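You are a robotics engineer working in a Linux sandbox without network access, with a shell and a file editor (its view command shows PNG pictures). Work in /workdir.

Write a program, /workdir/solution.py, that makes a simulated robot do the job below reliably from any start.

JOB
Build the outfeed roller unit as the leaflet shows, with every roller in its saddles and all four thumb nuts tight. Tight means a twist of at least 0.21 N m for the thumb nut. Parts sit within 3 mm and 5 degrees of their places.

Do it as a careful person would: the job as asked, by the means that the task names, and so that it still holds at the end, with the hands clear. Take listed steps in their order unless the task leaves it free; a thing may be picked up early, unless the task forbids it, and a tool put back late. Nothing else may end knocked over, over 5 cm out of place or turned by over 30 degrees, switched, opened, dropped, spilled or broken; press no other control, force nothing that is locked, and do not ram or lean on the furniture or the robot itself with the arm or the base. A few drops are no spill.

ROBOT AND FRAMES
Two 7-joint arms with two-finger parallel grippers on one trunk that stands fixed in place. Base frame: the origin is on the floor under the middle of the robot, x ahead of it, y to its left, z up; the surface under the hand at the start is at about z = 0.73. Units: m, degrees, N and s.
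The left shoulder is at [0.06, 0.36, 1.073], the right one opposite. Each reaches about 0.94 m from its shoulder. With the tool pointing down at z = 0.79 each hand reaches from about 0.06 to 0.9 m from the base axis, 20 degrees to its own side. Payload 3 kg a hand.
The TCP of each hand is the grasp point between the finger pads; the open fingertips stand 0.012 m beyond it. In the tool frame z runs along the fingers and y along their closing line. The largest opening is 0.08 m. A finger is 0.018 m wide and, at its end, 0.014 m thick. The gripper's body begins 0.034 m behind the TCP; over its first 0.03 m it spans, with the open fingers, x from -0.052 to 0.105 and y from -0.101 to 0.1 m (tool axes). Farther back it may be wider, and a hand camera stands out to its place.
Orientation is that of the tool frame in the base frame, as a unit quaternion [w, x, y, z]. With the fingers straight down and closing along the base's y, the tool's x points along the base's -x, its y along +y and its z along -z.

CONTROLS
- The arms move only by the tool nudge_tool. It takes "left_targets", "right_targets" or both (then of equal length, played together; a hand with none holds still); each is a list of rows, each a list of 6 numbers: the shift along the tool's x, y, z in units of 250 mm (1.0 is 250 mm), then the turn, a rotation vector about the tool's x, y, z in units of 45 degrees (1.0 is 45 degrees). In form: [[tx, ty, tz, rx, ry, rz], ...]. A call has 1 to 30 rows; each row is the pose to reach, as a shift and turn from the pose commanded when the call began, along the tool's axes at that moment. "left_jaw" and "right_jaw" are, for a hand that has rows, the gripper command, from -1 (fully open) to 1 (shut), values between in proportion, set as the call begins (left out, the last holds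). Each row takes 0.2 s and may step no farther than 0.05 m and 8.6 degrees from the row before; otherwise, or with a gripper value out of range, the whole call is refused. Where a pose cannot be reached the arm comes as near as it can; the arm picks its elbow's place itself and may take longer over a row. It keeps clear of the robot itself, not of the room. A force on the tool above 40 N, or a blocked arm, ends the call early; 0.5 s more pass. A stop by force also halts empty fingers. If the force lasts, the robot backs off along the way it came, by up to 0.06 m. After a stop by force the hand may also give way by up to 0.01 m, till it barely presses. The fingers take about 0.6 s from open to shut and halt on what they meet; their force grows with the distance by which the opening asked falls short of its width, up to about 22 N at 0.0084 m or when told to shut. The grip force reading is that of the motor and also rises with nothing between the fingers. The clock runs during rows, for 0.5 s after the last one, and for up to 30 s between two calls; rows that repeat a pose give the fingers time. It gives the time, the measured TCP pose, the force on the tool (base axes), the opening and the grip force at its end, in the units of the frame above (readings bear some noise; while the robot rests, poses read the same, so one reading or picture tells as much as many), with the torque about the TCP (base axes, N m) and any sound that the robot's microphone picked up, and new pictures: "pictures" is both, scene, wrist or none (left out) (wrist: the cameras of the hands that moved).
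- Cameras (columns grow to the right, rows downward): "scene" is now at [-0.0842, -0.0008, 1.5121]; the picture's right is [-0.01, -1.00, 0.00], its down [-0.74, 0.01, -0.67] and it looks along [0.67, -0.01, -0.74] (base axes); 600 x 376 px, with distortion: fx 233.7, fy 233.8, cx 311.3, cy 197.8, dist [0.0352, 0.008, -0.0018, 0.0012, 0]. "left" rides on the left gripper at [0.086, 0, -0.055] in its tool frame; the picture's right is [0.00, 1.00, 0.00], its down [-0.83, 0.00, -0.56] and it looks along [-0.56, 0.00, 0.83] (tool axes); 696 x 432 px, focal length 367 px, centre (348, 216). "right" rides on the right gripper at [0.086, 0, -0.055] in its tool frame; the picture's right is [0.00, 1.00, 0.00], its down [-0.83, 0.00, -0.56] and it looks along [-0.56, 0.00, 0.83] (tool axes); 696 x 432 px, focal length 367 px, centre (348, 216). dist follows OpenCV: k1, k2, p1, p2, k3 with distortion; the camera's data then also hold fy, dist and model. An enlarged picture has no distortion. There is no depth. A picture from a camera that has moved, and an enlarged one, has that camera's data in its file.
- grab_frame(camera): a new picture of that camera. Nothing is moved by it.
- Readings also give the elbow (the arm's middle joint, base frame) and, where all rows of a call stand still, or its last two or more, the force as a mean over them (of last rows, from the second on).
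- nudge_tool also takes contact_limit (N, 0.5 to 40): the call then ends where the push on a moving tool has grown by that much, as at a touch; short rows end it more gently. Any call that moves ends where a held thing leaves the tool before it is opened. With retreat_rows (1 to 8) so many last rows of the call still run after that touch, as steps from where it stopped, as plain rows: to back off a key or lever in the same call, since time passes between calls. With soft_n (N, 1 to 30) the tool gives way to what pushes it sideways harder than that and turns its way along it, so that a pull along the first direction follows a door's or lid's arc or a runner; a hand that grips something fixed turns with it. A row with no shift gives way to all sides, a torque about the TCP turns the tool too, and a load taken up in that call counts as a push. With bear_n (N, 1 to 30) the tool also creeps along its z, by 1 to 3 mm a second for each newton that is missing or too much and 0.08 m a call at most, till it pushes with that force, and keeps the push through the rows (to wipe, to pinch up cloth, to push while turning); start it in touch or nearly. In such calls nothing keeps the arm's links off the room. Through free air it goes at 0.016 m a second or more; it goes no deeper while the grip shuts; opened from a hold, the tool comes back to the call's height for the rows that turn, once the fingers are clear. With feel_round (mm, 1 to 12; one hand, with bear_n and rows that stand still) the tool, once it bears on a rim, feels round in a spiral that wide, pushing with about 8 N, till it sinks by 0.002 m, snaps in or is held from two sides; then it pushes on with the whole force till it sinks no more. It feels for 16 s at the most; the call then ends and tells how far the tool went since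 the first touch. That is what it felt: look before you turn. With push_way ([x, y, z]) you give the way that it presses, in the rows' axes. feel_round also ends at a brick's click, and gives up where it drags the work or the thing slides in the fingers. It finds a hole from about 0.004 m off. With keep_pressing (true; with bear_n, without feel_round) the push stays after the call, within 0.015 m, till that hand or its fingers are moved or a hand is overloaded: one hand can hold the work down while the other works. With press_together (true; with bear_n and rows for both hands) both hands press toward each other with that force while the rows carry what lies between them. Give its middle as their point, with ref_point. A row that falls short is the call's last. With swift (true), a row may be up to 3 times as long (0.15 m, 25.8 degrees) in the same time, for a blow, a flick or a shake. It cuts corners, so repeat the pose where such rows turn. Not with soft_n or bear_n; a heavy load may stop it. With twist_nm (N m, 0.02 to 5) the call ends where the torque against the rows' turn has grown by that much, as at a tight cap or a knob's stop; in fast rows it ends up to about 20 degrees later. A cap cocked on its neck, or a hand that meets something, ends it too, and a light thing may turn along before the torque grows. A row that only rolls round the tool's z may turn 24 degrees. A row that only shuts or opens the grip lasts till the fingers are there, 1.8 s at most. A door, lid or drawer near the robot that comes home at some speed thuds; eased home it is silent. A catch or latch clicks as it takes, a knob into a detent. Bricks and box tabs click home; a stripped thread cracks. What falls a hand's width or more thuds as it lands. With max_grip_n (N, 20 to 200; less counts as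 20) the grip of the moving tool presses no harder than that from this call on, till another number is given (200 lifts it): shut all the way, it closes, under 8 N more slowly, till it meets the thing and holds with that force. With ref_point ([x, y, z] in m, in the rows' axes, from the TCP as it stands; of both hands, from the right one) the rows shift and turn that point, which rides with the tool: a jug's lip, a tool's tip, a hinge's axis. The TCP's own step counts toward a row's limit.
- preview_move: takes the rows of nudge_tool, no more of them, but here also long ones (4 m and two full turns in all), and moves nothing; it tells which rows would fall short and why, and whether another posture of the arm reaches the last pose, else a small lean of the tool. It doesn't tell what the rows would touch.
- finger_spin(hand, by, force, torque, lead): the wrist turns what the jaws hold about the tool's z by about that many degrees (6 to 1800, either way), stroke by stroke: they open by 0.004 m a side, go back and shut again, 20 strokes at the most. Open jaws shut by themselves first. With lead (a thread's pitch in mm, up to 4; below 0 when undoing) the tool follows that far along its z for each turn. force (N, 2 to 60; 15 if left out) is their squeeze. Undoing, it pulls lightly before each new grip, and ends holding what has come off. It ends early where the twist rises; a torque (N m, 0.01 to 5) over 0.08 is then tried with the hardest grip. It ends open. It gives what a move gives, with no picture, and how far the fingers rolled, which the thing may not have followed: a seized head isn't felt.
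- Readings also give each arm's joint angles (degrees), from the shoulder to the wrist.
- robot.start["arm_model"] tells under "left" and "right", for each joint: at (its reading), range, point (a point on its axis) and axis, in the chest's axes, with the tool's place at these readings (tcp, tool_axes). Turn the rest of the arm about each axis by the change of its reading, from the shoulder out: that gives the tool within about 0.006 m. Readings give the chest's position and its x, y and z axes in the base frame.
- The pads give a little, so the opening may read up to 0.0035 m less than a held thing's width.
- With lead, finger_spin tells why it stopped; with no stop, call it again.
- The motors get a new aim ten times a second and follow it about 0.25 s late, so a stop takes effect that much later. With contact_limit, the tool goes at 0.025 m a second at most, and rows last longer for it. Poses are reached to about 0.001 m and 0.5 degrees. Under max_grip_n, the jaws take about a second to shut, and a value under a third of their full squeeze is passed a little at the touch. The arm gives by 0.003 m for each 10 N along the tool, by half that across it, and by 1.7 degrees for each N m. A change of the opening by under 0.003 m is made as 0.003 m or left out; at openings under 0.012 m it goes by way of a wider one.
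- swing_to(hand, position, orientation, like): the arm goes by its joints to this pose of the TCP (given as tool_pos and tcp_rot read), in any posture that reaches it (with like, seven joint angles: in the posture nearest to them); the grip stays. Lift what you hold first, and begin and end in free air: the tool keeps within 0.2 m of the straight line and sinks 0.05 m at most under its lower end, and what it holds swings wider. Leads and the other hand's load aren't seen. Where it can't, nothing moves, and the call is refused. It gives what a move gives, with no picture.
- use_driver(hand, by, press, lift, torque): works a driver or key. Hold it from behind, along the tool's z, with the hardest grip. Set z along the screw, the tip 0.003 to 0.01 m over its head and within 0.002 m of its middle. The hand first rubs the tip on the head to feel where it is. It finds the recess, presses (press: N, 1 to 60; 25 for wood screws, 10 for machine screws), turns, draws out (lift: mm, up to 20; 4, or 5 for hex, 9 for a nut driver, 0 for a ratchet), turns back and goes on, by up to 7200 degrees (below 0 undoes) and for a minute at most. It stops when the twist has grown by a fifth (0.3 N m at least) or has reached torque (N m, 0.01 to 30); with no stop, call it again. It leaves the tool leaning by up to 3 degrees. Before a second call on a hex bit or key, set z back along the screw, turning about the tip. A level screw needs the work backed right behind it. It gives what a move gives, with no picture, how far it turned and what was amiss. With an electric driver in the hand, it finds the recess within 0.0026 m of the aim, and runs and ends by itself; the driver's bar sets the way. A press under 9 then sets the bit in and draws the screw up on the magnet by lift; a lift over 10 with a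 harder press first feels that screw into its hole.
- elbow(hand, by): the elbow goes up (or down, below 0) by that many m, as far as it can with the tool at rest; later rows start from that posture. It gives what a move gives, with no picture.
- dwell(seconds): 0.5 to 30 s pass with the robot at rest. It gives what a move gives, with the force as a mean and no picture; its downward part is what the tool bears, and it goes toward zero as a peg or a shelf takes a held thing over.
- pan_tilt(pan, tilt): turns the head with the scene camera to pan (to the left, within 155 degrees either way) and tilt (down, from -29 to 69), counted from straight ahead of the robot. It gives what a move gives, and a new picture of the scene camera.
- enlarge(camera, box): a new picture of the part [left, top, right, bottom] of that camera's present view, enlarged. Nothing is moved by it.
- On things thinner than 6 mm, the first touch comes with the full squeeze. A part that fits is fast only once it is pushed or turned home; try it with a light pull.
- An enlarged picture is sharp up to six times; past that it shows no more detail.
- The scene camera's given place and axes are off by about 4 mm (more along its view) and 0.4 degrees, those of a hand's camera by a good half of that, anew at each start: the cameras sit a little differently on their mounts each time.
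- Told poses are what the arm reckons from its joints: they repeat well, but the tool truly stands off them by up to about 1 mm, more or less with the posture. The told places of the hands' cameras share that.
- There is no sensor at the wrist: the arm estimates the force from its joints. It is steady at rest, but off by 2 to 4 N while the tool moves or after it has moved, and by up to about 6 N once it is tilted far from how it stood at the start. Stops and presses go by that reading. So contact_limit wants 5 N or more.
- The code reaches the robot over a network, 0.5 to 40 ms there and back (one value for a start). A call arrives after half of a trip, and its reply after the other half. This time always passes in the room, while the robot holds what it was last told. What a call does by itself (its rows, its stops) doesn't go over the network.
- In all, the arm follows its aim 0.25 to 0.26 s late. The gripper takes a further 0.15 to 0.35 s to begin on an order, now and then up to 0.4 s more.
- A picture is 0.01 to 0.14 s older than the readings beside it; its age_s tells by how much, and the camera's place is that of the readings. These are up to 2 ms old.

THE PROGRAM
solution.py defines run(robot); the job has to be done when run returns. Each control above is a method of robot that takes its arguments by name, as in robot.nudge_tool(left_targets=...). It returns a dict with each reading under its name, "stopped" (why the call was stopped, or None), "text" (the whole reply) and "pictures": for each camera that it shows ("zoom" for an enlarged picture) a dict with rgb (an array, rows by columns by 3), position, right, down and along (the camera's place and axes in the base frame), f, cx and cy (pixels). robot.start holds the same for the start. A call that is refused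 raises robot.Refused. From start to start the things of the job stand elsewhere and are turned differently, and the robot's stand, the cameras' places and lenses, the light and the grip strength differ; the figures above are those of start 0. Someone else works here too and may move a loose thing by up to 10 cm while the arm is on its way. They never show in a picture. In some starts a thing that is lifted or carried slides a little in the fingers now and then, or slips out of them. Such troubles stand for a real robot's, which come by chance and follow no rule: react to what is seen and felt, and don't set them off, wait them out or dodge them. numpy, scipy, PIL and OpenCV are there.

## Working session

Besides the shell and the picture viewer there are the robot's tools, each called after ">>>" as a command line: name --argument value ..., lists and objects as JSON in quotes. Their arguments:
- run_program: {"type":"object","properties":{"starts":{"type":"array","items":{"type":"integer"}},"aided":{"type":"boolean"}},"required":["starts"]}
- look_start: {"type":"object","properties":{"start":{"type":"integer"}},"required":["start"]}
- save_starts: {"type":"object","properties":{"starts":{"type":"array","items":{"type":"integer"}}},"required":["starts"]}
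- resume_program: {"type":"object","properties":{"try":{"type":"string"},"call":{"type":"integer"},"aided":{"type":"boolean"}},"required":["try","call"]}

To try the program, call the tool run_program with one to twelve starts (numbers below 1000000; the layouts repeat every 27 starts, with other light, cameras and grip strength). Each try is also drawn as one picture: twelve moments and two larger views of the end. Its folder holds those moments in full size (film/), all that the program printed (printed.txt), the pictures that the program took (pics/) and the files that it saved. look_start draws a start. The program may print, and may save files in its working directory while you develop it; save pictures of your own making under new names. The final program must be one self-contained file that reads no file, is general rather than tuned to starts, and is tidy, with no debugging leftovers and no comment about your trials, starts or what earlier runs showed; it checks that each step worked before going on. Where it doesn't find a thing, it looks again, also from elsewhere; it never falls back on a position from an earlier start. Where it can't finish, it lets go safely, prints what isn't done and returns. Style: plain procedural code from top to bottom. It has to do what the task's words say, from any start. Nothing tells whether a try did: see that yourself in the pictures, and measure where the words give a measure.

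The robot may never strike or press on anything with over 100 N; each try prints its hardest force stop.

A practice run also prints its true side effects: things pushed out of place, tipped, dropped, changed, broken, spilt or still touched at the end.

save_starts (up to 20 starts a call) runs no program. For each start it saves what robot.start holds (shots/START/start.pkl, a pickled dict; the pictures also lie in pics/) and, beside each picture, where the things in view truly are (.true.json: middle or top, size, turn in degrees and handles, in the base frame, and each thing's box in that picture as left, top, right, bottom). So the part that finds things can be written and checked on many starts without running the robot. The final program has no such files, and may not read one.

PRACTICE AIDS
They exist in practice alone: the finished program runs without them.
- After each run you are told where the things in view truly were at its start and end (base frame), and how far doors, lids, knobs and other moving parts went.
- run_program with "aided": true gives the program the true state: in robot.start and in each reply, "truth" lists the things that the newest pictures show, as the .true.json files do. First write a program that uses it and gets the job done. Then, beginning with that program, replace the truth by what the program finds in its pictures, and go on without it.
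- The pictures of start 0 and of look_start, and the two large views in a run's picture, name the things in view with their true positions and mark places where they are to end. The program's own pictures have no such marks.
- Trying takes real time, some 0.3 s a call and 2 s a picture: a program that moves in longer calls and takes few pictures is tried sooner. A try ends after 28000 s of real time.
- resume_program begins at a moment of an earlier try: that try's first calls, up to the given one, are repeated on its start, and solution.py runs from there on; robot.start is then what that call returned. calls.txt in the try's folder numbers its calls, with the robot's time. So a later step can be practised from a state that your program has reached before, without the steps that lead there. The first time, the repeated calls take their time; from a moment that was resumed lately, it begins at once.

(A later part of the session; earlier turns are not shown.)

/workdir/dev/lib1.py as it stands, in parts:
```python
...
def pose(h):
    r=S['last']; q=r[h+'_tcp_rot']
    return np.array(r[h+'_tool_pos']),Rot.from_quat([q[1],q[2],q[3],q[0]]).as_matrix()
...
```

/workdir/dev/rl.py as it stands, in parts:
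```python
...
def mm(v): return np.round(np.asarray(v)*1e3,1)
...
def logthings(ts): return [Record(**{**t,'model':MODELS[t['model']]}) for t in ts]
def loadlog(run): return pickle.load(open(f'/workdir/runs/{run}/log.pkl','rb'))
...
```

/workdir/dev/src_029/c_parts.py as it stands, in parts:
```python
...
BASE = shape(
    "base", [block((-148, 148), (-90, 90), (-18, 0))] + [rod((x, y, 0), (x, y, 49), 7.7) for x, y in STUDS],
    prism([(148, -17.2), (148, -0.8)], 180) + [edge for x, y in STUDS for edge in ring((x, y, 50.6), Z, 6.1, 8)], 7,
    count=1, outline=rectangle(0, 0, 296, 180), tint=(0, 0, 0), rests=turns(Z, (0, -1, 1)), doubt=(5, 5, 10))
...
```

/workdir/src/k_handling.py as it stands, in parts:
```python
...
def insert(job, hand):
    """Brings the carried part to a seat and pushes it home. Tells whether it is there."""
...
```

```bash
cd /workdir; cat src/j_planning.py src/h_looking.py src/c_parts.py
```

```text
# ---------------------------------------------------------------- choosing grips and places

PAD = grid(np.arange(-7.5, 8, 1.5), (0,), np.arange(-4.5, 12, 1.5)) * MM
LEEWAYS = np.array([7, 11, 17, 25]) * MM
PITCHES = np.arange(-34.5, 50, 1.5)
SLACK = combined(turns(Z, (0, -12, 12, -24, 24)), np.r_[[np.eye(3)], turns(X, (-14, 14)), turns(Y, (-14, 14))])


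def grips_on(model, holds):
    """The ways to hold a part: tool poses in its frame, the widths held, and costs that grow as less pad bears."""
    poses, widths, costs = [], [], []
    for middle, across, width, deepest in holds:
        square = frame(np.multiply(middle, MM), np.c_[np.cross(across, np.roll(across, 1)), across, np.roll(across, 1)])
        offsets = grid((0, -4, 4), (0,), [-depth for depth in (3, 5.5, 8, 10, 12.5, 15) if depth <= deepest]) * MM
        grips = combined(square @ frame(rotation=turns(Y, np.arange(0, 360, 7.5))), frame(offsets))
        pads = [apply(grips, PAD + side * (width / 2 - 1.5) * MM * Y) for side in (-1, 1)]
        bearing = np.min([inside(model, pad).mean(-1) for pad in pads], axis=0)
        for grip, share in zip(grips[bearing > 0.15], bearing[bearing > 0.15]):
            poses.append(grip)
            widths.append(width * MM)
            costs.append(0.6 / share + abs((inverse(grip) @ square)[0, 3]) / 0.005)
    return np.array(poses), np.array(widths), np.array(costs)


def tool_costs(job, hand, maps, poses, widths, least_room):
    """What it costs to put the tool at these poses; infinite where it is out of reach or lacks room."""
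    costs = np.where(lean_of(poses) < 56, 0, np.inf)
    costs[costs == 0] = strain(job, hand, poses[costs == 0])
    usable = np.isfinite(costs)
    room = in_batches(partial(headroom, job, hand, maps), poses[usable], np.broadcast_to(widths, costs.shape)[usable])
    costs[usable] += np.where(room > least_room, np.exp(-np.maximum(room, 0) / (2 * MM)), np.inf)
    return costs


def leeway_at(maps, poses, widths):
    """How much wider than these widths the fingers can open."""
    return LEEWAYS[np.cumprod([finger_room(maps, poses, widths + more) > 0 for more in LEEWAYS[1:]], axis=0).sum(0)]


def seat_places(job, model):
    """The free seats, each in all the ways that a part fits it."""
    seats = model.seats
    if model is NUT:
        seats = np.array([inverse(job.base.pose) @ within_reach(job, job.base.pose @ seat) for seat in seats])
    return combined(seats[free_seats(job, model)], frame(rotation=model.symmetries))


def seating_costs(job, hand, maps, model, grips, widths, least_room):
    """The cost of each place in the free seats for each grip. Nothing may lie on the seat; a nut has to lie on the
    tool's axis, to be spun; and a rail held by its end hangs too loosely."""
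    places = job.base.pose @ seat_places(job, model)
    costs = tool_costs(job, hand, maps, places[:, None] @ grips, widths + LEEWAYS[0], least_room)
    costs[height_over(maps.fine, places[:, None, :3, 3] + 6 * MM * spokes(Z, 4)) < -3 * MM] = np.inf
    if model is NUT:
        costs[:, (lean_of(grips) > 4) | (np.linalg.norm(inverse(grips)[:, :2, 3], axis=1) > 1.3 * MM)] = np.inf
    if model is RAIL:
        costs[:, abs(grips[:, 0, 3]) > 0.1] = np.inf
    return costs


def landing_costs(model, grips):
    """The cost of setting a part down, for each grip and pitch of the tool: it grows with the quarter turns that the
    part still lacks to stand upright, and with the angle by which it drops onto a face."""
    ups = np.einsum("sij,gjk,pk->gpsi", model.symmetries, grips[:, :3, :3], tool_turn(0, PITCHES)[:, 2], optimize=True)
    drop, quarters = arc(abs(ups).max((2, 3))), np.round(arc(ups[..., 2].max(2)) / 90)
    slope = 90 - arc(abs(ups[:, :, 0, 0])) if model.outline else 0
    too_far = np.maximum(drop - np.where((model is NUT) & (quarters == 1), 12, 23), 0) + np.maximum(slope - 1.5, 0)
    return 18 * quarters + (drop / 15) ** 2 + 10 * too_far + (PITCHES / 25) ** 2


def best_grip(job, part, hand, holds, slack, maps):
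    """The best of these holds, taken askew by any of these turns, such that the part can go to a seat or else be set
    down in a handier way. Grips that were tried at this place before are shunned."""
    model = part.model
    ground = cv2.erode(relief(job, part).fine, np.ones((11, 11)))
    gap = np.clip(height_over(ground, apply(part.pose, np.r_[model.corners, model.points])), -2.5 * MM, 3 * MM)
    near = Record(fine=maps.fine + gap, coarse=maps.coarse + gap)
    grips, widths, weakness = grips_on(model, holds)
    alike = model.symmetries[::3 if len(slack) > 1 and model is NUT else 1]
    poses = frame(part.pose[:3, 3], combined(slack, part.pose[:3, :3] @ alike))[:, None] @ grips
    costs = tool_costs(job, hand, near, poses, widths + LEEWAYS[0], 0)
    usable = np.isfinite(costs)
    if not usable.any():
        return []
    leeways = in_batches(partial(leeway_at, near), poses[usable], np.broadcast_to(widths, costs.shape)[usable])
    costs[usable] += 0.02 / leeways
    costs += np.repeat((angle_of(slack) / 9) ** 2 + 3 * (len(slack) > 1), len(alike))[:, None]
    for tried in job.tried:
        if distance(tried, part.pose) < 0.1 and distance(tried, poses[usable]).min() < 0.01:
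            costs += 4 * np.exp(-(angle_of(tried[:3, :3].T @ poses[..., :3, :3]) / 18) ** 2)
    (usable,) = np.nonzero(usable.any(0))
    seating = seating_costs(job, hand, relief(job, part), model, grips[usable], widths[usable], 0.3 * MM)
    onward = np.minimum(seating.min(0), 7 + landing_costs(model, grips[usable]).min(1))
    total = costs.min(0)[usable] + weakness[usable] + onward
    best = usable[total.argmin()]
    pose = poses[costs[:, best].argmin(), best]
    return [Record(hand=hand, pose=pose, held=inverse(grips[best]), width=widths[best],
                   opening=widths[best] + leeway_at(near, pose, widths[best]),
                   cost=total.min() + 0.3 * (hand != job.hand))]


def plan_grip(job, part, hands):
    """The best way to take a part, or None. If need be, a rail is taken by an end, and a small part a little askew."""
    holds, maps = part.model.holds, relief(job, part)
    plans = [plan for hand in hands for plan in best_grip(job, part, hand, holds, SLACK[:1], maps)]
    if all(plan.cost > 16 for plan in plans):
        if part.model is RAIL:
            maps.fine = np.maximum(maps.fine, relief(job).fine - 2.5 * MM)
            plans += [plan for hand in hands for plan in best_grip(job, part, hand, END_HOLDS, SLACK[:1], maps)]
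        elif not part.model.outline:
            plans += [plan for hand in hands for plan in best_grip(job, part, hand, holds, SLACK[1:], maps)]
    return min(plans, key=lambda plan: plan.cost, default=None)


def plan_seat(job, hand):
    """The seat for the carried part and its place there, in the base's frame; None if no seat can be reached."""
    part, grips = job.load, inverse(job.load.held)[None]
    costs = seating_costs(job, hand, relief(job), part.model, grips, np.array([part.width]), -1.5 * MM)[:, 0]
    costs += 1.5 * part.tries * job.chance.random(len(costs))
    return seat_places(job, part.model)[costs.argmin()] if np.isfinite(costs.min()) else None


def plan_rest(job, hand):
    """The tool's pose to set the carried part down: on a level place with room around it, within reach of a hand that
    also reaches a free seat, and if it lies on its side, then with its top towards the robot."""
    part, maps, count = job.load, relief(job), 4000
    landing = landing_costs(part.model, inverse(part.held)[None])[0]
    choice = job.chance.choice(np.flatnonzero(landing < landing.min() + 5), count)
    yaws = job.chance.normal(90 * job.chance.integers(0, 4, count), 8 if part.model.outline else 25)
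    places = frame(apply(job.base.pose, job.chance.uniform((-0.37, -0.16, 0), (0.37, 0.16, 0), (count, 3))),
                   tool_turn(yaws, PITCHES[choice]) @ part.held[:3, :3])
    body = apply(places, np.r_[part.model.corners, part.model.points[::3], 0.5 * part.model.corners])
    poses = raised(places, -height_over(maps.fine, body)) @ inverse(part.held)
    costs = landing[choice] + 4 * places[:, 0, 2] + tool_costs(job, hand, maps, poses, part.width + LEEWAYS[0], 0)
    for margin, bump, cost in ((3, 2.5, 100), (14, 2.5, 6), (28, 2.5, 4), (55, 45, 6)):
        square = np.ones((2 * margin + 1,) * 2)
        highest, lowest = (heights_at(spread(maps.fine, square), body) for spread in (cv2.dilate, cv2.erode))
        costs += cost * (highest.max(1) - lowest.min(1) > bump * MM)
    upright = frame((poses @ part.held)[:, :3, 3], tool_turn())
    seats = job.base.pose @ seat_places(job, part.model)
    onward = [np.minimum(strain(job, either, upright), 20)
              + 100 * max(distance(seats, frame(job.shoulders[either])).min(initial=2) - 0.8, 0) for either in HANDS]
    costs += np.min(onward, axis=0) + 0.1 * np.max(onward, axis=0) + 4 * distance(poses, tool_pose(job, hand))
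    return poses[costs.argmin()] if costs.min() < 95 else part.origin @ inverse(part.held)


# ---------------------------------------------------------------- looking

def tool_view(job, hand, picture):
    """A view through a hand's camera, without the fingers, and with the tool's pose at that moment."""
    view = make_view(picture, job.corrections[hand])
    view.tool = view.pose @ inverse(job.mounts[hand] @ job.corrections[hand])
    half = opening(job, hand) / 2 / MM
    finger = [grid((-10.5, 10.5), half + np.array([-1, 16]), (-8, 13)),
              np.r_[grid((-11, 11), half + np.array([5, 17]), (-5,)),
                    grid((-13, 13), half + np.array([11, 30]), (-25, -34))]]
    return masked_view(view, [apply(view.tool, corners * (1, side, 1) * MM) for corners in finger for side in (-1, 1)])


def in_tool_frame(view):
    return moved_view(view, inverse(view.tool))


def picture_from(job, hand, reply):
    """A hand camera's picture, with its place reckoned from the tool's reading, by which the arm is steered."""
    (picture,) = note(job, reply)["pictures"].values()
    return {**picture, "position": (tool_pose(job, hand) @ job.mounts[hand])[:3, 3]}


def snap(job, hand):
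    return tool_view(job, hand, picture_from(job, hand, job.robot.grab_frame(camera=hand)))


def look_from(job, hand, pose):
    """A view from that pose, or from over it, with the empty fingers wide open."""
    travel(job, hand, pose, FULL_OPENING, clearance=0.012)
    if opening(job, hand) < FULL_OPENING - 2 * MM:
        set_jaws(job, hand, FULL_OPENING)
    return snap(job, hand)


def joined(left, right):
    """Two pictures side by side, the second made as bright as the first along the seam."""
    return np.hstack([left, right * np.median((left[:, -1] + 1.0) / (right[:, 0] + 1.0))])


def doubled_picture(job, hand):
    """A picture of twice the camera's resolution, put together from its four enlarged quarters."""
    high, wide = (size // 2 for size in job.lenses[hand].open.shape)
    quarters = [picture_from(job, hand, job.robot.enlarge(camera=hand, box=[left, top, left + wide, top + high]))
                for top in (0, high) for left in (0, wide)]
    halves = [joined(left["rgb"], right["rgb"]).swapaxes(0, 1) for left, right in (quarters[:2], quarters[2:])]
    return {**quarters[0], "rgb": np.ascontiguousarray(joined(*halves).swapaxes(0, 1).clip(0, 255), np.uint8)}


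def calibrate(job, hand, pictures):
    """Finds how a hand's camera really sits, from where its pictures show the open fingers."""
    job.shots[hand] = (job.shots[hand] + pictures)[-8:]
    mount = job.mounts[hand]
    views = [moved_view(view, mount @ inverse(view.pose)) for view in map(make_view, job.shots[hand])]
    starts = frame(grid((-3.5, 0, 3.5), (-3.5, 0, 3.5), (-6, -2, 2, 6)) @ mount[:3, :3].T * MM)
    fingers = best_fit(views, FINGERS, starts, tolerance=0.15 * MM, reaches=(2.5, 1.6, 1, 0.6, 0.4, 0.3),
                       trust=(4, 4, 4, 0.2, 0.2, 0.2), prior=np.eye(4))
    job.corrections[hand] = inverse(mount) @ inverse(fingers.pose) @ mount


def viewpoints(job, points, height, need):
    """Hands and tool poses, at about that height, from which the cameras see each point as often as needed."""
    low, high = points.min(0) - 0.25 * height, points.max(0) + 0.25 * height
    eyes = np.c_[job.chance.uniform(low[:2], high[:2], (2500, 2)), np.full(2500, job.floor + height)]
    turned = tool_turn(job.chance.uniform(0, 360, 2500), job.chance.uniform(0, 35, 2500))
    maps, offers = relief(job), []
    for hand in HANDS:
        lens = job.lenses[hand]
        poses = frame(eyes - turned @ lens.eye, turned)
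        cost = strain(job, hand, poses)
        usable = cost < 4
        usable[usable] = headroom(job, hand, maps, poses[usable], FULL_OPENING) > 0.03
        seen = in_sight(lens, project(lens, apply(inverse(poses[usable]), points))[0])
        seen &= np.linalg.norm(points - eyes[usable, None], axis=-1) < 1.45 * height
        offers += zip([hand] * len(seen), poses[usable], eyes[usable], seen, 1 - 0.03 * cost[usable])
    hands, poses, eyes, seen, worth = (np.array(column) for column in zip(*offers))
    wanted, chosen = np.full(len(points), float(need)), []
    while len(chosen) < 16:
        gain = seen @ np.maximum(wanted, 0) * worth * np.where(hands == job.hand, 1.1, 1)
        if gain.max() < 0.04 * len(points):
            break
        best = gain.argmax()
        chosen.append((str(hands[best]), poses[best]))
        wanted -= seen[best]
        worth = worth * np.clip(np.linalg.norm(eyes - eyes[best], axis=-1) / (0.45 * height), 0, 1)
    return sorted(chosen, key=lambda choice: (choice[0] != job.hand, SIDE[choice[0]] * choice[1][1, 3]))


def look_over(job, points, height, need):
    """Views of the points from several places; from high up they are taken at double resolution."""
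    views = []
    for hand, group in itertools.groupby(viewpoints(job, points, height, need), key=lambda choice: choice[0]):
        job.hand, shots = hand, []
        for _, pose in group:
            if height < 0.25:
                views.append(look_from(job, hand, pose))
            else:
                travel(job, hand, pose, FULL_OPENING)
                shots.append(doubled_picture(job, hand))
        if shots:
            calibrate(job, hand, shots)
            views += [tool_view(job, hand, picture) for picture in shots]
    return views


# ---------------------------------------------------------------- the things (mm; x along each, z up as built)
# outline, tint, rests and doubt serve the search: the rough shape from above, the weights of the logarithms of red,
# green and blue that pick a thing out, the ways it may lie, and how far off a first guess may be. seats are the
# places in the base's frame, and entry is how far over its seat a part begins to fit. holds tell where the fingers
# may take a part: the middle, the way across, the width, and how far beyond the TCP that middle may lie.

def turns(axis, angles):
    return turn(axis, np.array(angles, float))


def combined(*sets):
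    """Every product of one matrix from each set."""
    result = sets[0]
    for more in sets[1:]:
        result = (result[:, None] @ more[None]).reshape((-1,) + more.shape[1:])
    return result


def bars(name, apart, length, height):
    """Two wooden bars side by side, on which parts lie ready."""
    middles = (-apart / 2, apart / 2)
    tops = [edge for x in middles for edge in rectangle(x, height / 2, 12, length)]
    solids = [block((x - 6, x + 6), (-length / 2, length / 2), (-height / 2, height / 2)) for x in middles]
    return shape(name, solids, tops, 4)


STUDS = grid((-128, 128), (-74, 74))
POCKETS = (-93, -31, 31, 93)
HALF_TURNS = turns(Z, (0, 180))
TILTS = np.r_[[np.eye(3)], turns(X, (-28, 28)), turns(Y, (-28, 28))]

BASE = shape(
    "base", [block((-148, 148), (-90, 90), (-18, 0))] + [rod((x, y, 0), (x, y, 49), 7.7) for x, y in STUDS],
    prism([(148, -17.2), (148, -0.8)], 180) + [edge for x, y in STUDS for edge in ring((x, y, 50.6), Z, 6.1, 8)], 7,
    count=1, outline=rectangle(0, 0, 296, 180), tint=(0, 0, 0), rests=turns(Z, (0, -1, 1)), doubt=(5, 5, 10))

RAIL = shape(
    "side rail",
    [block((-144, 144), (-13, 13), (-17, 4.3))] + [block((s * 112, s * 144), (-13, 13), (-17, 17)) for s in (-1, 1)],
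    prism([(143.7, -16.7), (143.7, 16.7), (112.2, 16.7), (112.2, 4.6)], 25.8)
    + [edge for x in POCKETS for edge in rectangle(x, 4, 25, 17)]
    + [edge for x, z in grid((-128, 128), (-16.7, 16.7)) for edge in ring((x, 0, z), Z, 9, 8)], 4,
    count=2, outline=rectangle(0, 7, 288, 25), tint=(5, -10, 5), doubt=(15, 7.5, 12.5),
    rests=combined(turns(Z, (0, -1, 1)), turns(X, (0, 90, 180, 270))),
    symmetries=HALF_TURNS, seats=frame(grid((0,), (-74, 74), (17,)) * MM), entry=51 * MM,
    holds=[((0, 0, -6), Y, 26, 8), ((0, 0, -6.3), Z, 21.3, 8), ((0, 0, -6.3), -Z, 21.3, 8)])

# A rail that is hemmed in can still be pinched by an end, to lay it somewhere else.
END_HOLDS = [((128, y, z), way, 32, 12.5) for y in (-8, 0, 8) for z in (10, 14) for way in (X, -X)]

SADDLE = shape(
    "saddle", [block((-12, 12), (-8, 8), (-11, 0))] + [block((s * 5.6, s * 12), (-8, 8), (-11, 11)) for s in (-1, 1)],
    prism([(11.9, -10.7), (11.9, 10.7), (5.6, 10.7), (5.6, -0.2)], 15.85), 2.5,
    count=8, outline=None, tint=(-0.6, 0, 1.6), doubt=(5, 5, 10),
    rests=combined(turns(Z, range(0, 360, 15)), TILTS, np.r_[turns(X, (0, 90, 180)), turns(Y, (90,))]),
    symmetries=HALF_TURNS, seats=frame(grid(POCKETS, (-74, 74), (23,)) * MM), entry=10 * MM,
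    holds=[((0, 0, 0), across, width, 15) for across, width in ((Y, 16), (X, 24), (Z, 22), (-Z, 22))])

ROLLER = shape(
    "roller", [rod((-55, 0, 0), (55, 0, 0), 36.2)] + [rod((s * 60, 0, 0), (s * 81.5, 0, 0), 9.85) for s in (-1, 1)],
    [edge for s in (-1, 1) for edge in ring((s * 56.1, 0, 0), X, 34.3, 20) + ring((s * 81.6, 0, 0), X, 9.5, 8)], 5,
    count=4, outline=rectangle(0, 0, 112, 37) + [((s * 62, y, 0), (s * 82, y, 0)) for s, y in grid((-1, 1), (-5, 5))],
    tint=(0, 0, 0), doubt=(10, 5, 10), rests=combined(turns(Z, (0, -2, 2)), turns(Y, (0, -7, 7))),
    symmetries=combined(HALF_TURNS, turns(X, range(-42, 43, 6))),
    seats=frame(grid(POCKETS, (0,), (28,)) * MM, turn(Z, 90)), entry=11 * MM, holds=[((0, 0, 0), Y, 36, 6)])

KEEPER = shape(
    "keeper strip", [block((-144, 144), (-11, 11), (-4, 4))],
    prism([(143.7, -3.7), (143.7, 3.7)], 21.9)
    + [edge for x in (-128, 128) for edge in ring((x, 0, 3.7), Z, 9.5, 10)], 4,
    count=2, outline=rectangle(0, 3, 288, 23), tint=(-4, 4, 0), doubt=(10, 5, 10),
    rests=combined(turns(Z, (0, -1, 1)), turns(Y, (0, -2, 2))),
    symmetries=HALF_TURNS, seats=frame(grid((0,), (-74, 74), (38,)) * MM), entry=17 * MM,
    holds=[((-62, 0, 0), Y, 22, 10)])

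NUT = shape(
    "thumb nut", [rod((0, 0, -1.6), (0, 0, 7), 29.3), rod((0, 0, -7.5), (0, 0, -2), 16)],
    ring((0, 0, 7.5), Z, 28.3, 24) + ring((0, 0, -2.1), Z, 29, 24) + ring((0, 0, -7.5), Z, 16, 14)
    + ring((0, 0, 7.5), Z, 7.8, 10) + ring((0, 0, -7.5), Z, 7.8, 10), 3,
    count=4, outline=None, tint=(0.5, 0.5, -1), doubt=(5, 5, 10),
    rests=np.r_[turns(X, (0, 180)), combined(turns(Z, range(0, 360, 30)), turns(X, (18, 36, 90, 155)))],
    symmetries=turns(Z, range(0, 360, 10)), seats=frame(np.c_[STUDS, [49.5] * 4] * MM), entry=8.5 * MM,
    holds=[((0, 0, 0), Y, 29, 10)])

PARTS = (RAIL, SADDLE, ROLLER, KEEPER, NUT)
STRIPS = (RAIL, KEEPER)

RACK, STICKS = bars("roller rack", 145, 258, 21), bars("sticks", 180, 100, 10)
MAT = shape("mat", [block((-400, 400), (-180, 180), (-30, 0))], rectangle(0, 0, 800, 360), 12)
LEAFLET = shape("leaflet", [block((-215, 215), (-150, 150), (-6, 0))], rectangle(0, 0, 420, 297), 12)

FINGERS = shape("open fingers", [block((-20, 20), (-100, 100), (-120, -110))], [
    np.add(edge, 40 * Y) * (1, side, 1) for side in (-1, 1) for edge in (
        ((6.5, 1, 11.38), (6.5, 8, 11.38)), ((-8.9, 0.5, -5.58), (-8.9, 7.5, -5.58)),
        ((8.76, 0.5, -5.58), (8.76, 7.5, -5.58)), ((-8.75, 0, -6), (-8.75, 0, 0)), ((-8.75, 0, 5), (-8.75, 0, 8)),
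        ((5, 0, 11.9), (2, 0, 11.9)), ((-2, 0, 11.9), (-5, 0, 11.9)), ((8.75, 9.48, -5.5), (8.75, 9.48, 7)),
        ((7, 8.4, -5.58), (-7, 8.4, -5.58)))], 1)
```

```bash
cd /workdir; cat dev/rl.py dev/seg.sh; ls runs/030_start84 | head; dev/seg.sh 030_start84 461 584 220 | head -120
```

```text
import sys; sys.path.insert(0,'/workdir/dev')
from d10 import *
import cv2
np.set_printoptions(precision=2,suppress=True,linewidth=200)
MODELS = {m.name: m for m in (*PARTS, BASE, MAT, RACK, STICKS, LEAFLET)}
def state(run,call):
    st=pickle.load(open(f'/workdir/runs/{run}/states.pkl','rb')); k=max([c for c in st if c<=call] or [min(st)]); d=pickle.loads(st[k])
    job=Record(**{'tried':[],**d}); job.load=None; job.readings={h+'_grip_width':.08 for h in HANDS}
    job.things=[Record(**{**t,'model':MODELS[t['model']]}) for t in d['things']]; job.base=things_of(job,BASE)[0]
    job.lenses={h:Record(**{**l,'open':cv2.imdecode(l['open'],0)}) for h,l in d['lenses'].items()}
    return job
def pics(run): return sorted((int(os.path.basename(f).split('_')[0]),f[:-4]) for f in glob.glob(f'/workdir/runs/{run}/pics/*.png'))
def getview(job,run,n,w=.08):
    f=pics(run)[n-1][1]; h=f.split('_')[-1]; job.readings[h+'_grip_width']=w
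    p=loadpic(f); v=tool_view(job,h,p); v.rgb=p['rgb']; v.hand=h; return v
def crop(v,things,at,half=70,scale=4,gamma=.6,mask=True):
    im=(255*(v.rgb/255.)**gamma).astype(np.uint8)
    if mask: im=np.where(v.open[...,None]>0,im,im//2+np.uint8([0,0,50]))
    im=cv2.resize(im,None,fx=scale,fy=scale,interpolation=cv2.INTER_CUBIC)
    for (m,p),col in zip(things,[(255,0,0),(0,255,0),(0,255,255)]*9): im=draw(g,v,[(m,p)],im,scale,col)
    c=project(v,np.asarray(at))[0]; x,y=(np.clip(c,half,np.array(v.open.shape[::-1])-half)*scale).astype(int); h=half*scale
    return im[y-h:y+h,x-h:x+h]
def mm(v): return np.round(np.asarray(v)*1e3,1)
def rv(R): return np.round(Rotation.from_matrix(R).as_rotvec(degrees=True),2)
def logview(run,pv):
    f=pics(run)[pv['n']-1][1]; p=loadpic(f); v=make_view(p); vars(v).update({k:x for k,x in pv.items() if k not in('levels','open')}); v.open=cv2.imdecode(pv['open'],0); v.rgb=p['rgb']; return v
def logthings(ts): return [Record(**{**t,'model':MODELS[t['model']]}) for t in ts]
def loadlog(run): return pickle.load(open(f'/workdir/runs/{run}/log.pkl','rb'))
def full(v,things,scale=1.3,gamma=.6):
    im=(255*(v.rgb/255.)**gamma).astype(np.uint8); im=cv2.resize(im,None,fx=scale,fy=scale,interpolation=cv2.INTER_CUBIC)
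    for (m,p),col in zip(things,[(255,0,0),(0,255,0),(0,255,255)]*19): im=draw(g,v,[(m,p)],im,scale,col)
    return im
def save(ims,cols=2,name='a'):
    ims=list(ims)+[np.zeros_like(ims[0])]*(-len(ims)%cols)
    cv2.imwrite(f'/workdir/v/{name}.png',np.vstack([np.hstack(ims[i:i+cols]) for i in range(0,len(ims),cols)])[...,::-1])
#!/bin/bash
awk "/c$2 p[0-9]+\] ==/{p=1} /c$3 p[0-9]+\] ==/{p=0} p" /workdir/runs/$1/printed.txt | grep -v -E "STOP.*as much" | sed -E 's/ +/ /g; s/\[ /[/g; s/^\[[0-9]+ /[/; s/(lean [0-9]+) \[.*/\1/' | cut -c1-${4:-140}
calls.txt
film
film.png
log.pkl
pics
printed.txt
solution.py
states.pkl
[c461 p162] == saddle try 1 at [555 -211 746] up [-0. 1. 0.] real 1333
[c469 p164] found True seat None sup 0.47 moved [-0.1 -0.1 -0.6] terr -
[c469 p164] take False (look)
[c469 p164] == saddle try 2 at [555 -211 746] up [-0. 1. -0.] real 1345
[c477 p166] added saddle [590 -250 747] 0.85 terr [-0.9 -1.9 0.8]
[c477 p166] found False seat None sup 0.07 moved [0. 0. 0.] terr -
[c477 p166] take False (look)
[c477 p166] search_near None
[c477 p166] == saddle try 0 at [590 -250 747] up [-0. 1. -0.] real 1356
[c483 p168] found True seat None sup 0.81 moved [-0.3 0.4 -0.9] terr [-1.2 -1.5 -0. ]
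[c483 p168] grip right c27.7 w24+25 lean 15 held [-0. -0. 10.]
[c485 p168] move right True err [0.2 0.2 -0. ] [-0.1 -0. 0.2] goal [589 -253 756] lean 15
[c487 p168] take True
[c488 p169] load True w23.5 sup 0.72 d [-1.7 0. 0.3] [-0. 0.6 0. ]
[c488 p169] noseat [-1.4 0. 10.2] [-57.7 -57.6 76. ]
[c488 p169] insert False
[c492 p169] move right False err [-0.4 -1.2 0.7] [0. 0.1 0.4] goal [713 -89 776] lean 2
[c498 p171] unit True [-0.9 0.5 0.3] [0.0, -0.01, 0.11]
[c498 p171] found False seat None sup 0.78 moved [2.2 -1.4 -2. ] terr [-0.5 -1.3 0.6]
[c498 p171] set_down None
[c520 p177] search_near None
[c520 p177] == saddle try 0 at [605 -511 739] up [0. 0. 1.] real 1461
[c526 p179] found True seat None sup 0.76 moved [0.5 0.7 1.4] terr [-0.9 -1.3 0.1]
[c526 p179] grip right c6.8 w16+7 lean 0 held [0. -0. 15.]
[c528 p179] move right True err [0.1 -0.1 0.2] [0.2 -0.1 0.3] goal [606 -510 756] lean 0
[c530 p179] take True
[c531 p180] load True w15.4 sup 0.64 d [-0.1 -0. -0.1] [0. 0.1 -0. ]
[c535 p181] load True w15.4 sup 0.73 d [-0.1 0.1 -0. ] [-0. -0.3 0. ]
[c535 p181] unit True [0.2 0.6 -0.7] [-0.0, 0.01, 0.07]
[c537 p182] load True w15.4 sup 0.77 d [0. -0.1 -0. ] [0. -0. -0.]
[c537 p182] unit True [0.8 -0.4 -0.3] [0.01, -0.01, 0.3]
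[c539 p182] move right True err [-0. -0.1 2. ] [0.1 -0.1 -0.4] goal [644 1 793] lean 0
[c539 p182] pushed [0.1 1.3 0.4]
[c540 p183] load True w15.4 sup 0.49 d [0.1 0. -0. ] [-0. -0.2 0. ]
[c540 p183] insert True
[c546 p185] unit True [-0.1 -0.1 0.4] [0.01, 0.0, -0.05]
[c546 p185] found True seat 7 sup 0.51 moved [-0.6 0.2 -1.3] terr [-1.1 -1.3 -0.7]
[c546 p185] == saddle try 0 at [810 -515 737] up [0. 1. 0.] real 1493
[c552 p187] found True seat None sup 0.77 moved [-0.2 1. 0.3] terr [-0.8 0.1 -0.4]
[c552 p187] grip right c19.3 w24+25 lean 23 held [-0. -0. 10.]
[c554 p187] move right True err [-0.4 -0.5 0.5] [-0.1 0.4 -0.1] goal [810 -518 746] lean 23
[c556 p187] take True
[c557 p188] load True w23.5 sup 0.69 d [-0.3 -0. -0.4] [0. -0.3 -0. ]
[c557 p188] noseat [-0.5 -0. 10.2] [85.3 85.3 57.3]
[c557 p188] insert False
[c559 p188] STOP swing_to stopped (right hand): the held thing left the tool; the commanded pose is now the measured one
[c559 p188] SOUND ['heard: thud']
[c560 p188] set_down None
[c584 p194] added saddle [839 -338 750] 0.68 terr [-1.5 -1.6 0.2]
[c584 p194] search_near None
```

```bash
cd /workdir; ./py dev/why.py 030_start84 171 203; cat src/g_room.py; cat src/d_edges.py | sed -n 100,186p
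```

```text
171 False [712.3 -89.9 767.6] [714.5 -91.3 765.6] [0. 1. 0.] sup 0.78 [0.67, 0.65] possible False floor 729.3 [([0.791, -0.122, 0.78], -90.0, 0), ([0.715, -0.09, 0.765], -125.0, 90), ([0.645, -0.06, 0.78], 89.0, 0), ([0.791, -0.059, 0.78], -91.0, 0), ([0.645, -0.121, 0.78], 89.0, 0), ([0.643, -0.184, 0.78], -91.0, 0)]
203 False [703.6 -92.6 782.4] [702.6 -92.  783.7] [0. 0. 1.] sup 0.76 [0.58, 0.73] possible False floor 729.5 [([0.791, -0.122, 0.78], -90.0, 0), ([0.715, -0.089, 0.765], -125.0, 90), ([0.644, -0.06, 0.78], 90.0, 0), ([0.791, -0.059, 0.78], -91.0, 0), ([0.645, 0.003, 0.78], -91.0, 0), ([0.703, -0.091, 0.784], -44.0, 0), ([0.644, -0.121, 0.78], 90.0, 0), ([0.643, -0.184, 0.78], -90.0, 0)]


# ---------------------------------------------------------------- reach and room

WRIST_BACK, WRIST_ASIDE, UPPER_ARM, LOWER_ARM = 0.207, 0.088, 0.3266, 0.3928
FINGER = np.r_[grid((-6, -2, 2, 6), (0, 5, 10, 14.5), (12,)), grid((-9, 9), (0, 5, 10, 14.5), (9, 2, -6)),
               grid((-10, 0, 10), (8, 21), (-15,)), grid((-11, 0, 11), (12, 27), (-25,))] * MM
PALM = np.r_[grid((-21, -7, 7, 21), np.linspace(-98, 98, 15), (-34,)),
             grid((-30, 30), np.linspace(-98, 98, 15), (-50, -90)),
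             grid((-50, -36), (-30, -15, 0, 15, 30), (-35, -75)),
             [(x, y, z) for y in (-12, 0, 12) for x, z in ((45, -62), (60, -62), (76, -60), (95, -47), (108, -68))],
             np.concatenate([48 * spokes(Z, 12) + (0, 0, z) for z in (-115, -150, -190)])] * MM
FOREARM = grid(np.arange(-0.03, 0.25, 0.025), np.arange(-0.1, 0.11, 0.025))


def wrist_of(job, hand, poses):
    fingers = poses[..., :3, 2]
    behind = poses[..., :3, 3] - WRIST_BACK * fingers
    return behind + WRIST_ASIDE * unit(np.cross(fingers, np.cross(job.shoulders[hand] - behind, fingers)))


def lean_of(poses):
    return arc(-poses[..., 2, 2])


def posture(job, hand, poses):
    """Roughly the joint angles at which an arm, with its elbow up, holds the tool at these poses."""
    out = wrist_of(job, hand, poses) - job.shoulders[hand]
    stretch, out = np.linalg.norm(out, axis=-1), unit(out)
    at_shoulder, at_wrist = (arc((near ** 2 + stretch ** 2 - far ** 2) / (2 * near * stretch))
                             for near, far in ((UPPER_ARM, LOWER_ARM), (LOWER_ARM, UPPER_ARM)))
    heading = -SIDE[hand] * np.degrees(np.arctan2(out[..., 1], out[..., 0]))
    local = np.einsum("...i,...ij->...j", out, poses[..., :3, :3])
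    roll = SIDE[hand] * np.degrees(np.arctan2(-local[..., 1], -local[..., 0]))
    return np.stack([heading, arc(out[..., 2]) - at_shoulder - 14.6, 0 * roll, at_shoulder + at_wrist + 26.7, 0 * roll,
                     arc(local[..., 2]) - at_wrist - 12.1, (roll + 225) % 360 - 225], axis=-1)


def strain(job, hand, poses):
    """How awkward tool poses are for an arm; infinite where it can't take them."""
    stretch, lean = np.linalg.norm(wrist_of(job, hand, poses) - job.shoulders[hand], axis=-1), lean_of(poses)
    joints = posture(job, hand, poses)
    bend, roll = joints[..., 5], abs(joints[..., 6] + 45)
    cost = ((lean / 25) ** 2 + (np.maximum(stretch - 0.68, 0) / 0.018) ** 2 + (np.maximum(roll - 90, 0) / 40) ** 2
            + np.maximum(9 - bend, 0) * lean / 400)
    possible = ((stretch < UPPER_ARM + LOWER_ARM - 2 * MM) & (stretch > 0.27) & (roll < 148) & (bend > -25)
                & (lean < 56) & (SIDE[hand] * poses[..., 1, 3] > -0.25))
    return np.where(possible, cost, np.inf)


def within_reach(job, pose):
    """An upright pose, tipped by up to 3 degrees towards the nearer shoulder if it is at the very end of reach."""
    out = min(((pose[:3, 3] - shoulder) * (1, 1, 0) for shoulder in job.shoulders.values()), key=np.linalg.norm)
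    excess = np.linalg.norm(out) - (UPPER_ARM + LOWER_ARM + WRIST_ASIDE - 0.012)
    tip = rotation_by(np.cross(unit(out), Z) * np.clip(excess / WRIST_BACK, 0, 0.052))
    return frame(pose[:3, 3], tip @ pose[:3, :3])


def relief(job, without=None):
    """Maps of the height of all that is on the table, in cells of a millimetre: a fine one for the fingers, which
    leaves one thing out, and a coarse one for the rest of the hand."""
    heights = np.full(np.round(np.multiply(CELLS, CELL / MM)).astype(int), job.floor, np.float32)
    for thing in job.things:
        if thing is not without:
            emboss(heights, thing)
    fine = cv2.dilate(heights, np.ones((5, 5)))
    if without in job.things:
        emboss(heights, without)
    return Record(fine=fine, coarse=cv2.dilate(heights, np.ones((17, 17))))


def emboss(heights, thing):
    for solid in (moved_solid(solid, thing.pose) for solid in thing.model.solids):
        cells = (solid.corners[:, :2] - CORNER) / MM
        low, high = (np.clip(ends, 0, heights.shape).astype(int) for ends in (cells.min(0), cells.max(0) + 2))
        x, y = (CORNER[i] + np.arange(low[i], high[i]) * MM for i in (0, 1))
        upward = solid.normals[:, 2] + 1e-6
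        levels = (solid.offsets - x[:, None, None] * solid.normals[:, 0] - y[:, None] * solid.normals[:, 1]) / upward
        top, bottom = levels[..., upward > 0].min(-1), levels[..., upward < 0].max(-1)
        part = heights[low[0]:high[0], low[1]:high[1]]
        np.maximum(part, np.where(top > bottom, top, 0), out=part, casting="unsafe")


def heights_at(heights, points):
    cells = np.clip(np.round((points[..., :2] - CORNER) / MM).astype(int), 0, np.subtract(heights.shape, 1))
    return heights[cells[..., 0], cells[..., 1]]


def height_over(heights, points):
    return (points[..., 2] - heights_at(heights, points)).min(-1)


def finger_room(maps, poses, widths):
    one = FINGER + np.multiply.outer(np.divide(widths, 2), Y)[..., None, :]
    return height_over(maps.fine, apply(poses, np.concatenate([one, one * (1, -1, 1)], axis=-2))) - 1.2 * MM


def headroom(job, hand, maps, poses, widths):
    """How far the tool could sink from these poses before fingers, palm or forearm come too near to something."""
    wrist = wrist_of(job, hand, poses)[..., None, :]
    back = unit(job.shoulders[hand] - wrist)
    underside = wrist + FOREARM[:, :1] * back + FOREARM[:, 1:] * unit(np.cross(back, Z)) - 0.06 * Z
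    body = np.concatenate([apply(poses, PALM), underside], axis=-2)
    return np.minimum(finger_room(maps, poses, widths), height_over(maps.coarse, body) - 3 * MM)


def room_for(job, hand, maps, poses, width):
    """The headroom of a hand, together with the part that it carries."""
    room = headroom(job, hand, maps, poses, width)
    if job.load is None:
        return room
    body = np.r_[job.load.model.points, job.load.model.corners]
    return np.minimum(room, height_over(maps.coarse, apply(poses @ job.load.held, body)))


def swing_over(job, hand, goal):
    """Rises and swings the arm over a goal, so high that hand and load pass over all even if they tilt on the way.
    Tells whether it got there."""
    start, span = tool_pose(job, hand), 0.1
    if job.load is not None:
        span = max(np.linalg.norm(apply(job.load.held, job.load.model.corners), axis=1).max(), span)
    level = job.floor + 0.17 + span * np.sin(np.radians(min(lean_of(start) + lean_of(goal), 90)))
    if start[2, 3] < level - 0.01:
        move(job, hand, raised(start, level - start[2, 3]))
        if job.readings["stopped"] or tool_pose(job, hand)[2, 3] < level - 0.04:
            return False
    over = raised(goal, max(level - goal[2, 3], 0))
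    try:
        note(job, job.robot.swing_to(hand=hand, position=over[:3, 3].tolist(), like=posture(job, hand, over).tolist(),
                                     orientation=np.roll(Rotation.from_matrix(over[:3, :3]).as_quat(), 1).tolist()))
    except job.robot.Refused:
        job.readings["stopped"] = None
    return distance(tool_pose(job, hand), over) < 0.01


def park(job, hand):
    """Takes an arm to its place of rest. Where no swing leads there, it lifts its elbow and begins the way straight."""
    home = frame((0.35, 0.5 * SIDE[hand], 1.05), tool_turn())
    for _ in range(4):
        if distance(tool_pose(job, hand), home) < 0.02 or swing_over(job, hand, home) and move(job, hand, home):
            return
        note(job, job.robot.elbow(hand=hand, by=0.3))
        start = tool_pose(job, hand)
        move(job, hand, raised(start, 0.05), *between(raised(start, 0.05), raised(home, 0.05))[:4])
    raise Stuck(f"the {hand} arm doesn't get to its place of rest")


def travel(job, hand, goal, width=None, clearance=-np.inf):
    """Parks the other arm and goes to a goal, which is raised till it has that clearance. A short way is taken as low
    as things allow, a long one by a swing, if need be from the place of rest. Tells whether it got there."""
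    park(job, other_hand(hand))
    start, maps, wide = tool_pose(job, hand), relief(job), max(opening(job, hand), width or 0)
    goal = raised(goal, max(clearance - room_for(job, hand, maps, goal, wide), 0))
    if np.linalg.norm((goal - start)[:2, 3]) < 0.12 and angle_of(start[:3, :3].T @ goal[:3, :3]) < 25:
        lift = 6 * MM - room_for(job, hand, maps, np.array([start] + between(start, goal, 0.006, 2)), wide).min()
        detour = [raised(start, lift), raised(goal, lift)] if lift > 0 else []
        return move(job, hand, *detour, goal, width=width, step=0.03)
    if not swing_over(job, hand, goal):
        if job.readings["stopped"]:
            return False
        park(job, hand)
        if not swing_over(job, hand, goal):
            return False
    return move(job, hand, goal, width=width, step=0.04)
    along = unit(ahead)
    across = along[:, ::-1] * (-1, 1)
    step = np.maximum(reach * view.focal / depth / 7, 0.7)
    stride = np.maximum(np.linalg.norm(ahead, axis=1) * min(model.spacing / MM, 3) / 6, 0.7)
    level = int(np.clip(np.log2(np.median(step) * 1.2), 0, 4))
    offsets = np.arange(-9, 10)
    spots = (pixels[:, None, None] + (across * step[:, None])[:, None, None] * offsets[:, None, None]
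             + (along * stride[:, None])[:, None, None] * np.arange(-2, 3)[:, None]) / 2 ** level
    strips = cv2.remap(view.levels[level], spots.reshape(len(points), -1, 2).astype(np.float32), None,
                       cv2.INTER_LINEAR, borderMode=cv2.BORDER_REPLICATE).reshape(len(points), 19, 5, 3)
    slopes = logarithm(strips[:, 2:]) - logarithm(strips[:, :-2])
    clean = np.maximum(np.linalg.norm(slopes.mean(2), axis=-1) - 0.7 * np.linalg.norm(slopes.std(2), axis=-1), 0)
    light = strips.mean(2)
    contrast = np.linalg.norm(light[:, 2:] - light[:, :-2], axis=-1)
    before, middle, after = contrast[:, :-2], contrast[:, 1:-1], contrast[:, 2:]
    peaks = (middle >= before) & (middle > after)
    strength = peaks * clean[:, 1:-1] / (clean[:, 1:-1] + 0.08)
    where = offsets[2:-2] + np.clip((after - before) / (2 * (2 * middle - before - after) + 1e-9), -0.5, 0.5)
    misses = where * (step * depth / view.focal)[:, None]
    wide = np.maximum(reach, 2 * depth / view.focal)[:, None]
    best = np.arange(len(points)), np.argmax(strength * clean[:, 1:-1] ** 0.25 * np.exp(-(misses / wide) ** 2), axis=1)
    found = pixels + across * (where[best] * step)[:, None]
    rays = np.c_[(found - view.centre) / view.focal, np.ones(len(found))] @ view.pose[:3, :3].T
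    normals = unit(np.cross(rays, tangents))
    lengthwise = abs(tangents @ pose[:3, 0]) > 0.9
    return points, normals, np.sum(normals * (points - view.eye), axis=1), strength[best], lengthwise


def gather_edges(views, model, pose, reach, screens=()):
    return [np.concatenate(a) for a in zip(*(match_edges(view, model, pose, reach, screens) for view in views))]


def fit(views, model, pose, reaches=(3, 2, 1.2, 0.8), trust=(20, 20, 20, 30, 30, 30), prior=None, screens=(),
        pivot=(0, 0, 0)):
    """Moves a shape till its edges lie on those of the pictures. Reaches are in mm; trust is how far (mm at the pivot,
    then degrees, in the base's axes) the pose is expected to be from the prior. Neighbouring edge points err alike, so
    a view counts as a dozen of them at most."""
    prior = pose if prior is None else prior
    stiffness = 1 / np.r_[np.multiply(trust[:3], MM), np.radians(trust[3:])] ** 2
    for reach in np.multiply(reaches, MM):
        points, normals, misses, strength, _ = gather_edges(views, model, pose, reach, screens)
        middle, expected = ((either @ frame(pivot))[:3, 3] for either in (pose, prior))
        slopes = np.c_[normals, np.cross(points - middle, normals)]
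        drift = np.r_[middle - expected, Rotation.from_matrix(pose[:3, :3] @ prior[:3, :3].T).as_rotvec()]
        worth = strength ** 2 / max(np.sum(strength ** 2) / (12 * len(views)), 1) / (0.5 * reach) ** 2
        change = np.zeros(6)
        for tolerance in np.array([1, 0.6, 0.4, 0.35]) * reach:
            weights = worth / (1 + ((misses + slopes @ change) / tolerance) ** 2) ** 2
            change = -np.linalg.solve(slopes.T * weights @ slopes + np.diag(stiffness),
                                      slopes.T @ (weights * misses) + stiffness * drift)
        pose = frame(middle + change[:3], rotation_by(change[3:])) @ shifted(pose, -middle)
    return pose


def agreement(misses, strength, tolerance):
    return strength * np.exp(-0.5 * (misses / tolerance) ** 2)


def judged(views, model, pose, screens=(), tolerance=0.6 * MM):
    """A shape at a pose as a find, with the number of its edge points in view and how well the pictures support them,
    from 0 to 1. Of a long one, the ends weigh as much as the sides."""
    _, _, misses, strength, lengthwise = gather_edges(views, model, pose, 1.5 * tolerance, screens)
    agreed = agreement(misses, strength, tolerance)
    if model.size[0] < 0.1:
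        support = agreed.sum() / max(len(agreed), 15)
    else:
        support = np.sqrt(np.prod([agreed[group].sum() / max(group.sum(), 6) for group in (lengthwise, ~lengthwise)]))
    return Record(model=model, pose=pose, support=support, edges=len(agreed), seat=None, tries=0, tight=False)


def shows(view, part, screens):
    """Tells whether one view bears a part out: a long one along its sides, a small one by edges of all directions."""
    _, normals, misses, strength, lengthwise = match_edges(view, part.model, part.pose, 0.9 * MM, screens)
    weights = lengthwise[:, None] if part.model.outline else (normals @ view.pose[:3, :3] @ spokes(Z, 12).T) ** 4
    return np.min(agreement(misses, strength, 0.6 * MM) @ weights / (weights.sum(0) + 2)) > 0.39


def fits(views, model, starts, screens=(), tolerance=0.6 * MM, **how):
    """Fits a shape from several starts, and gives the fits as things. Screens are things that may hide it."""
    points = apply(starts[0], model.points[::4])
    screens = [other for other in screens if inside(other.model, apply(inverse(other.pose), points), 0.025).any()]
    poses = [fit(views, model, start, screens=screens, **how) for start in starts]
    return [judged(views, model, pose, screens, tolerance) for pose in poses]


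def best_fit(*what, **how):
    return max(fits(*what, **how), key=lambda find: find.support)
```

View /workdir/v/a.png

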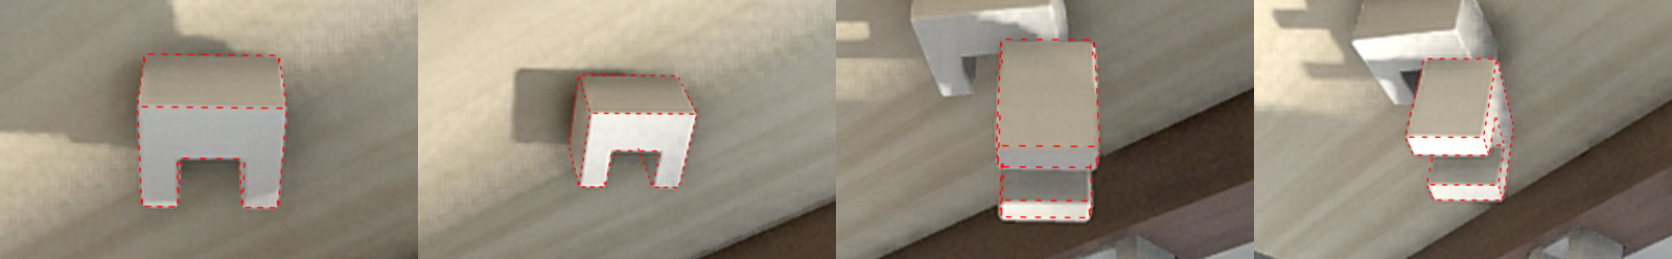

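```bash
cd /workdir; cat > /tmp/q.py <<'E'
import sys; sys.path.insert(0,'/workdir/dev')
from rl import *
for kind,vs,ts,truth,k,h in loadlog('030_start84'):
    if kind=='again' and vs[-1]['n']==171:
        T=logthings(ts); b=[t for t in T if t.model is BASE][0]; print(mm(b.pose[:3,3]), np.linalg.norm(b.pose[:3,3]-[.7145,-.0913,.7656]))
E
./py /tmp/q.py; python3 dev/brief.py 030_start56 | cut -c1-220
```

```text
[716.9 -91.5 756.9] 0.00901546098746581
## 030_start56 (11 plain) 
survey True [sid [67 62] sad [63 66 69 73 68 64 67 61] rol [63 64 60 59] kee [72 70] thu [73 62 63 65] bas [71] mat [79] rol [71] sti [90] lea [66]]
c82 rai (854,59,756) l c10.1 w32+25 l15 noseat noins:p60 e(0,0,3) down
c102 rai#1 (721,60,774) l c1.6 w26+25 l0 S1
c178 sad (516,101,743) u0.9 l c5.2 w16+25 l8 S3
c232 sad (501,-48,738) u0.0 r c16.0 w24+25 l31 noseat noins:p107 down
c253 sad#1 (636,-165,751) l c2.8 w24+25 l7 S4
c281 sad (518,-112,746) u0.9 l c5.2 w16+25 l7 e(0,0,10) felt(-4,0,0)
c308 sad#1 (640,-34,779) l c4.5 w16+25 l0 S7
c332 sad (912,-178,736) u0.0 r c40.3 w24+11 l29 noseat noins:p136 down
c355 sad#1 (582,-157,746) u-0.0 l c14.8 w24+25 l38 STOP[nudge_tool stopped in row 2 (left hand): the force on the tool pa] noseat noins:p141 down
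c378 sad#2 (569,-178,749) l c4.2 w16+25 l0 S6
c404 sad (887,-229,749) r c11.4 w24+25 l23 noseat noins:p154 down
c427 sad#1 (618,-183,750) r c4.2 w16+25 l0 S1
c453 sad (520,-298,746) u0.9 r c7.1 w16+25 l21 noseat noins:p169 down
c480 sad#1 (614,-161,749) r c6.0 w16+25 l15 load!w15.4:p177 S0
c668 nut (851,-127,742) r c12.0 w29+25 l15 noseat noins:p232 down
c734 nut#1 (595,-166,746) l c2.3 w29+25 l0 sp1110 S3 sp1030 S3 sp850 S3 sp670 S3 sp639 S3 sp851 S3 sp850 S3
c864 nut (904,-281,743) u-0.0 r c31.2 w29+25 l22 noseat noins:p281 down
c887 nut#1 (581,-187,753) u0.0 r c16.6 w29+25 l39 noseat noins:p286 down
c908 nut#2 (572,-173,745) l c2.3 w29+25 l0 sp950 S2 sp1010 S2 sp237 S2 sp851 S3 sp1030 S3 sp1030 S3 sp478 S3
The roller unit is built and its thumb nuts are tight.
END real 2423
```

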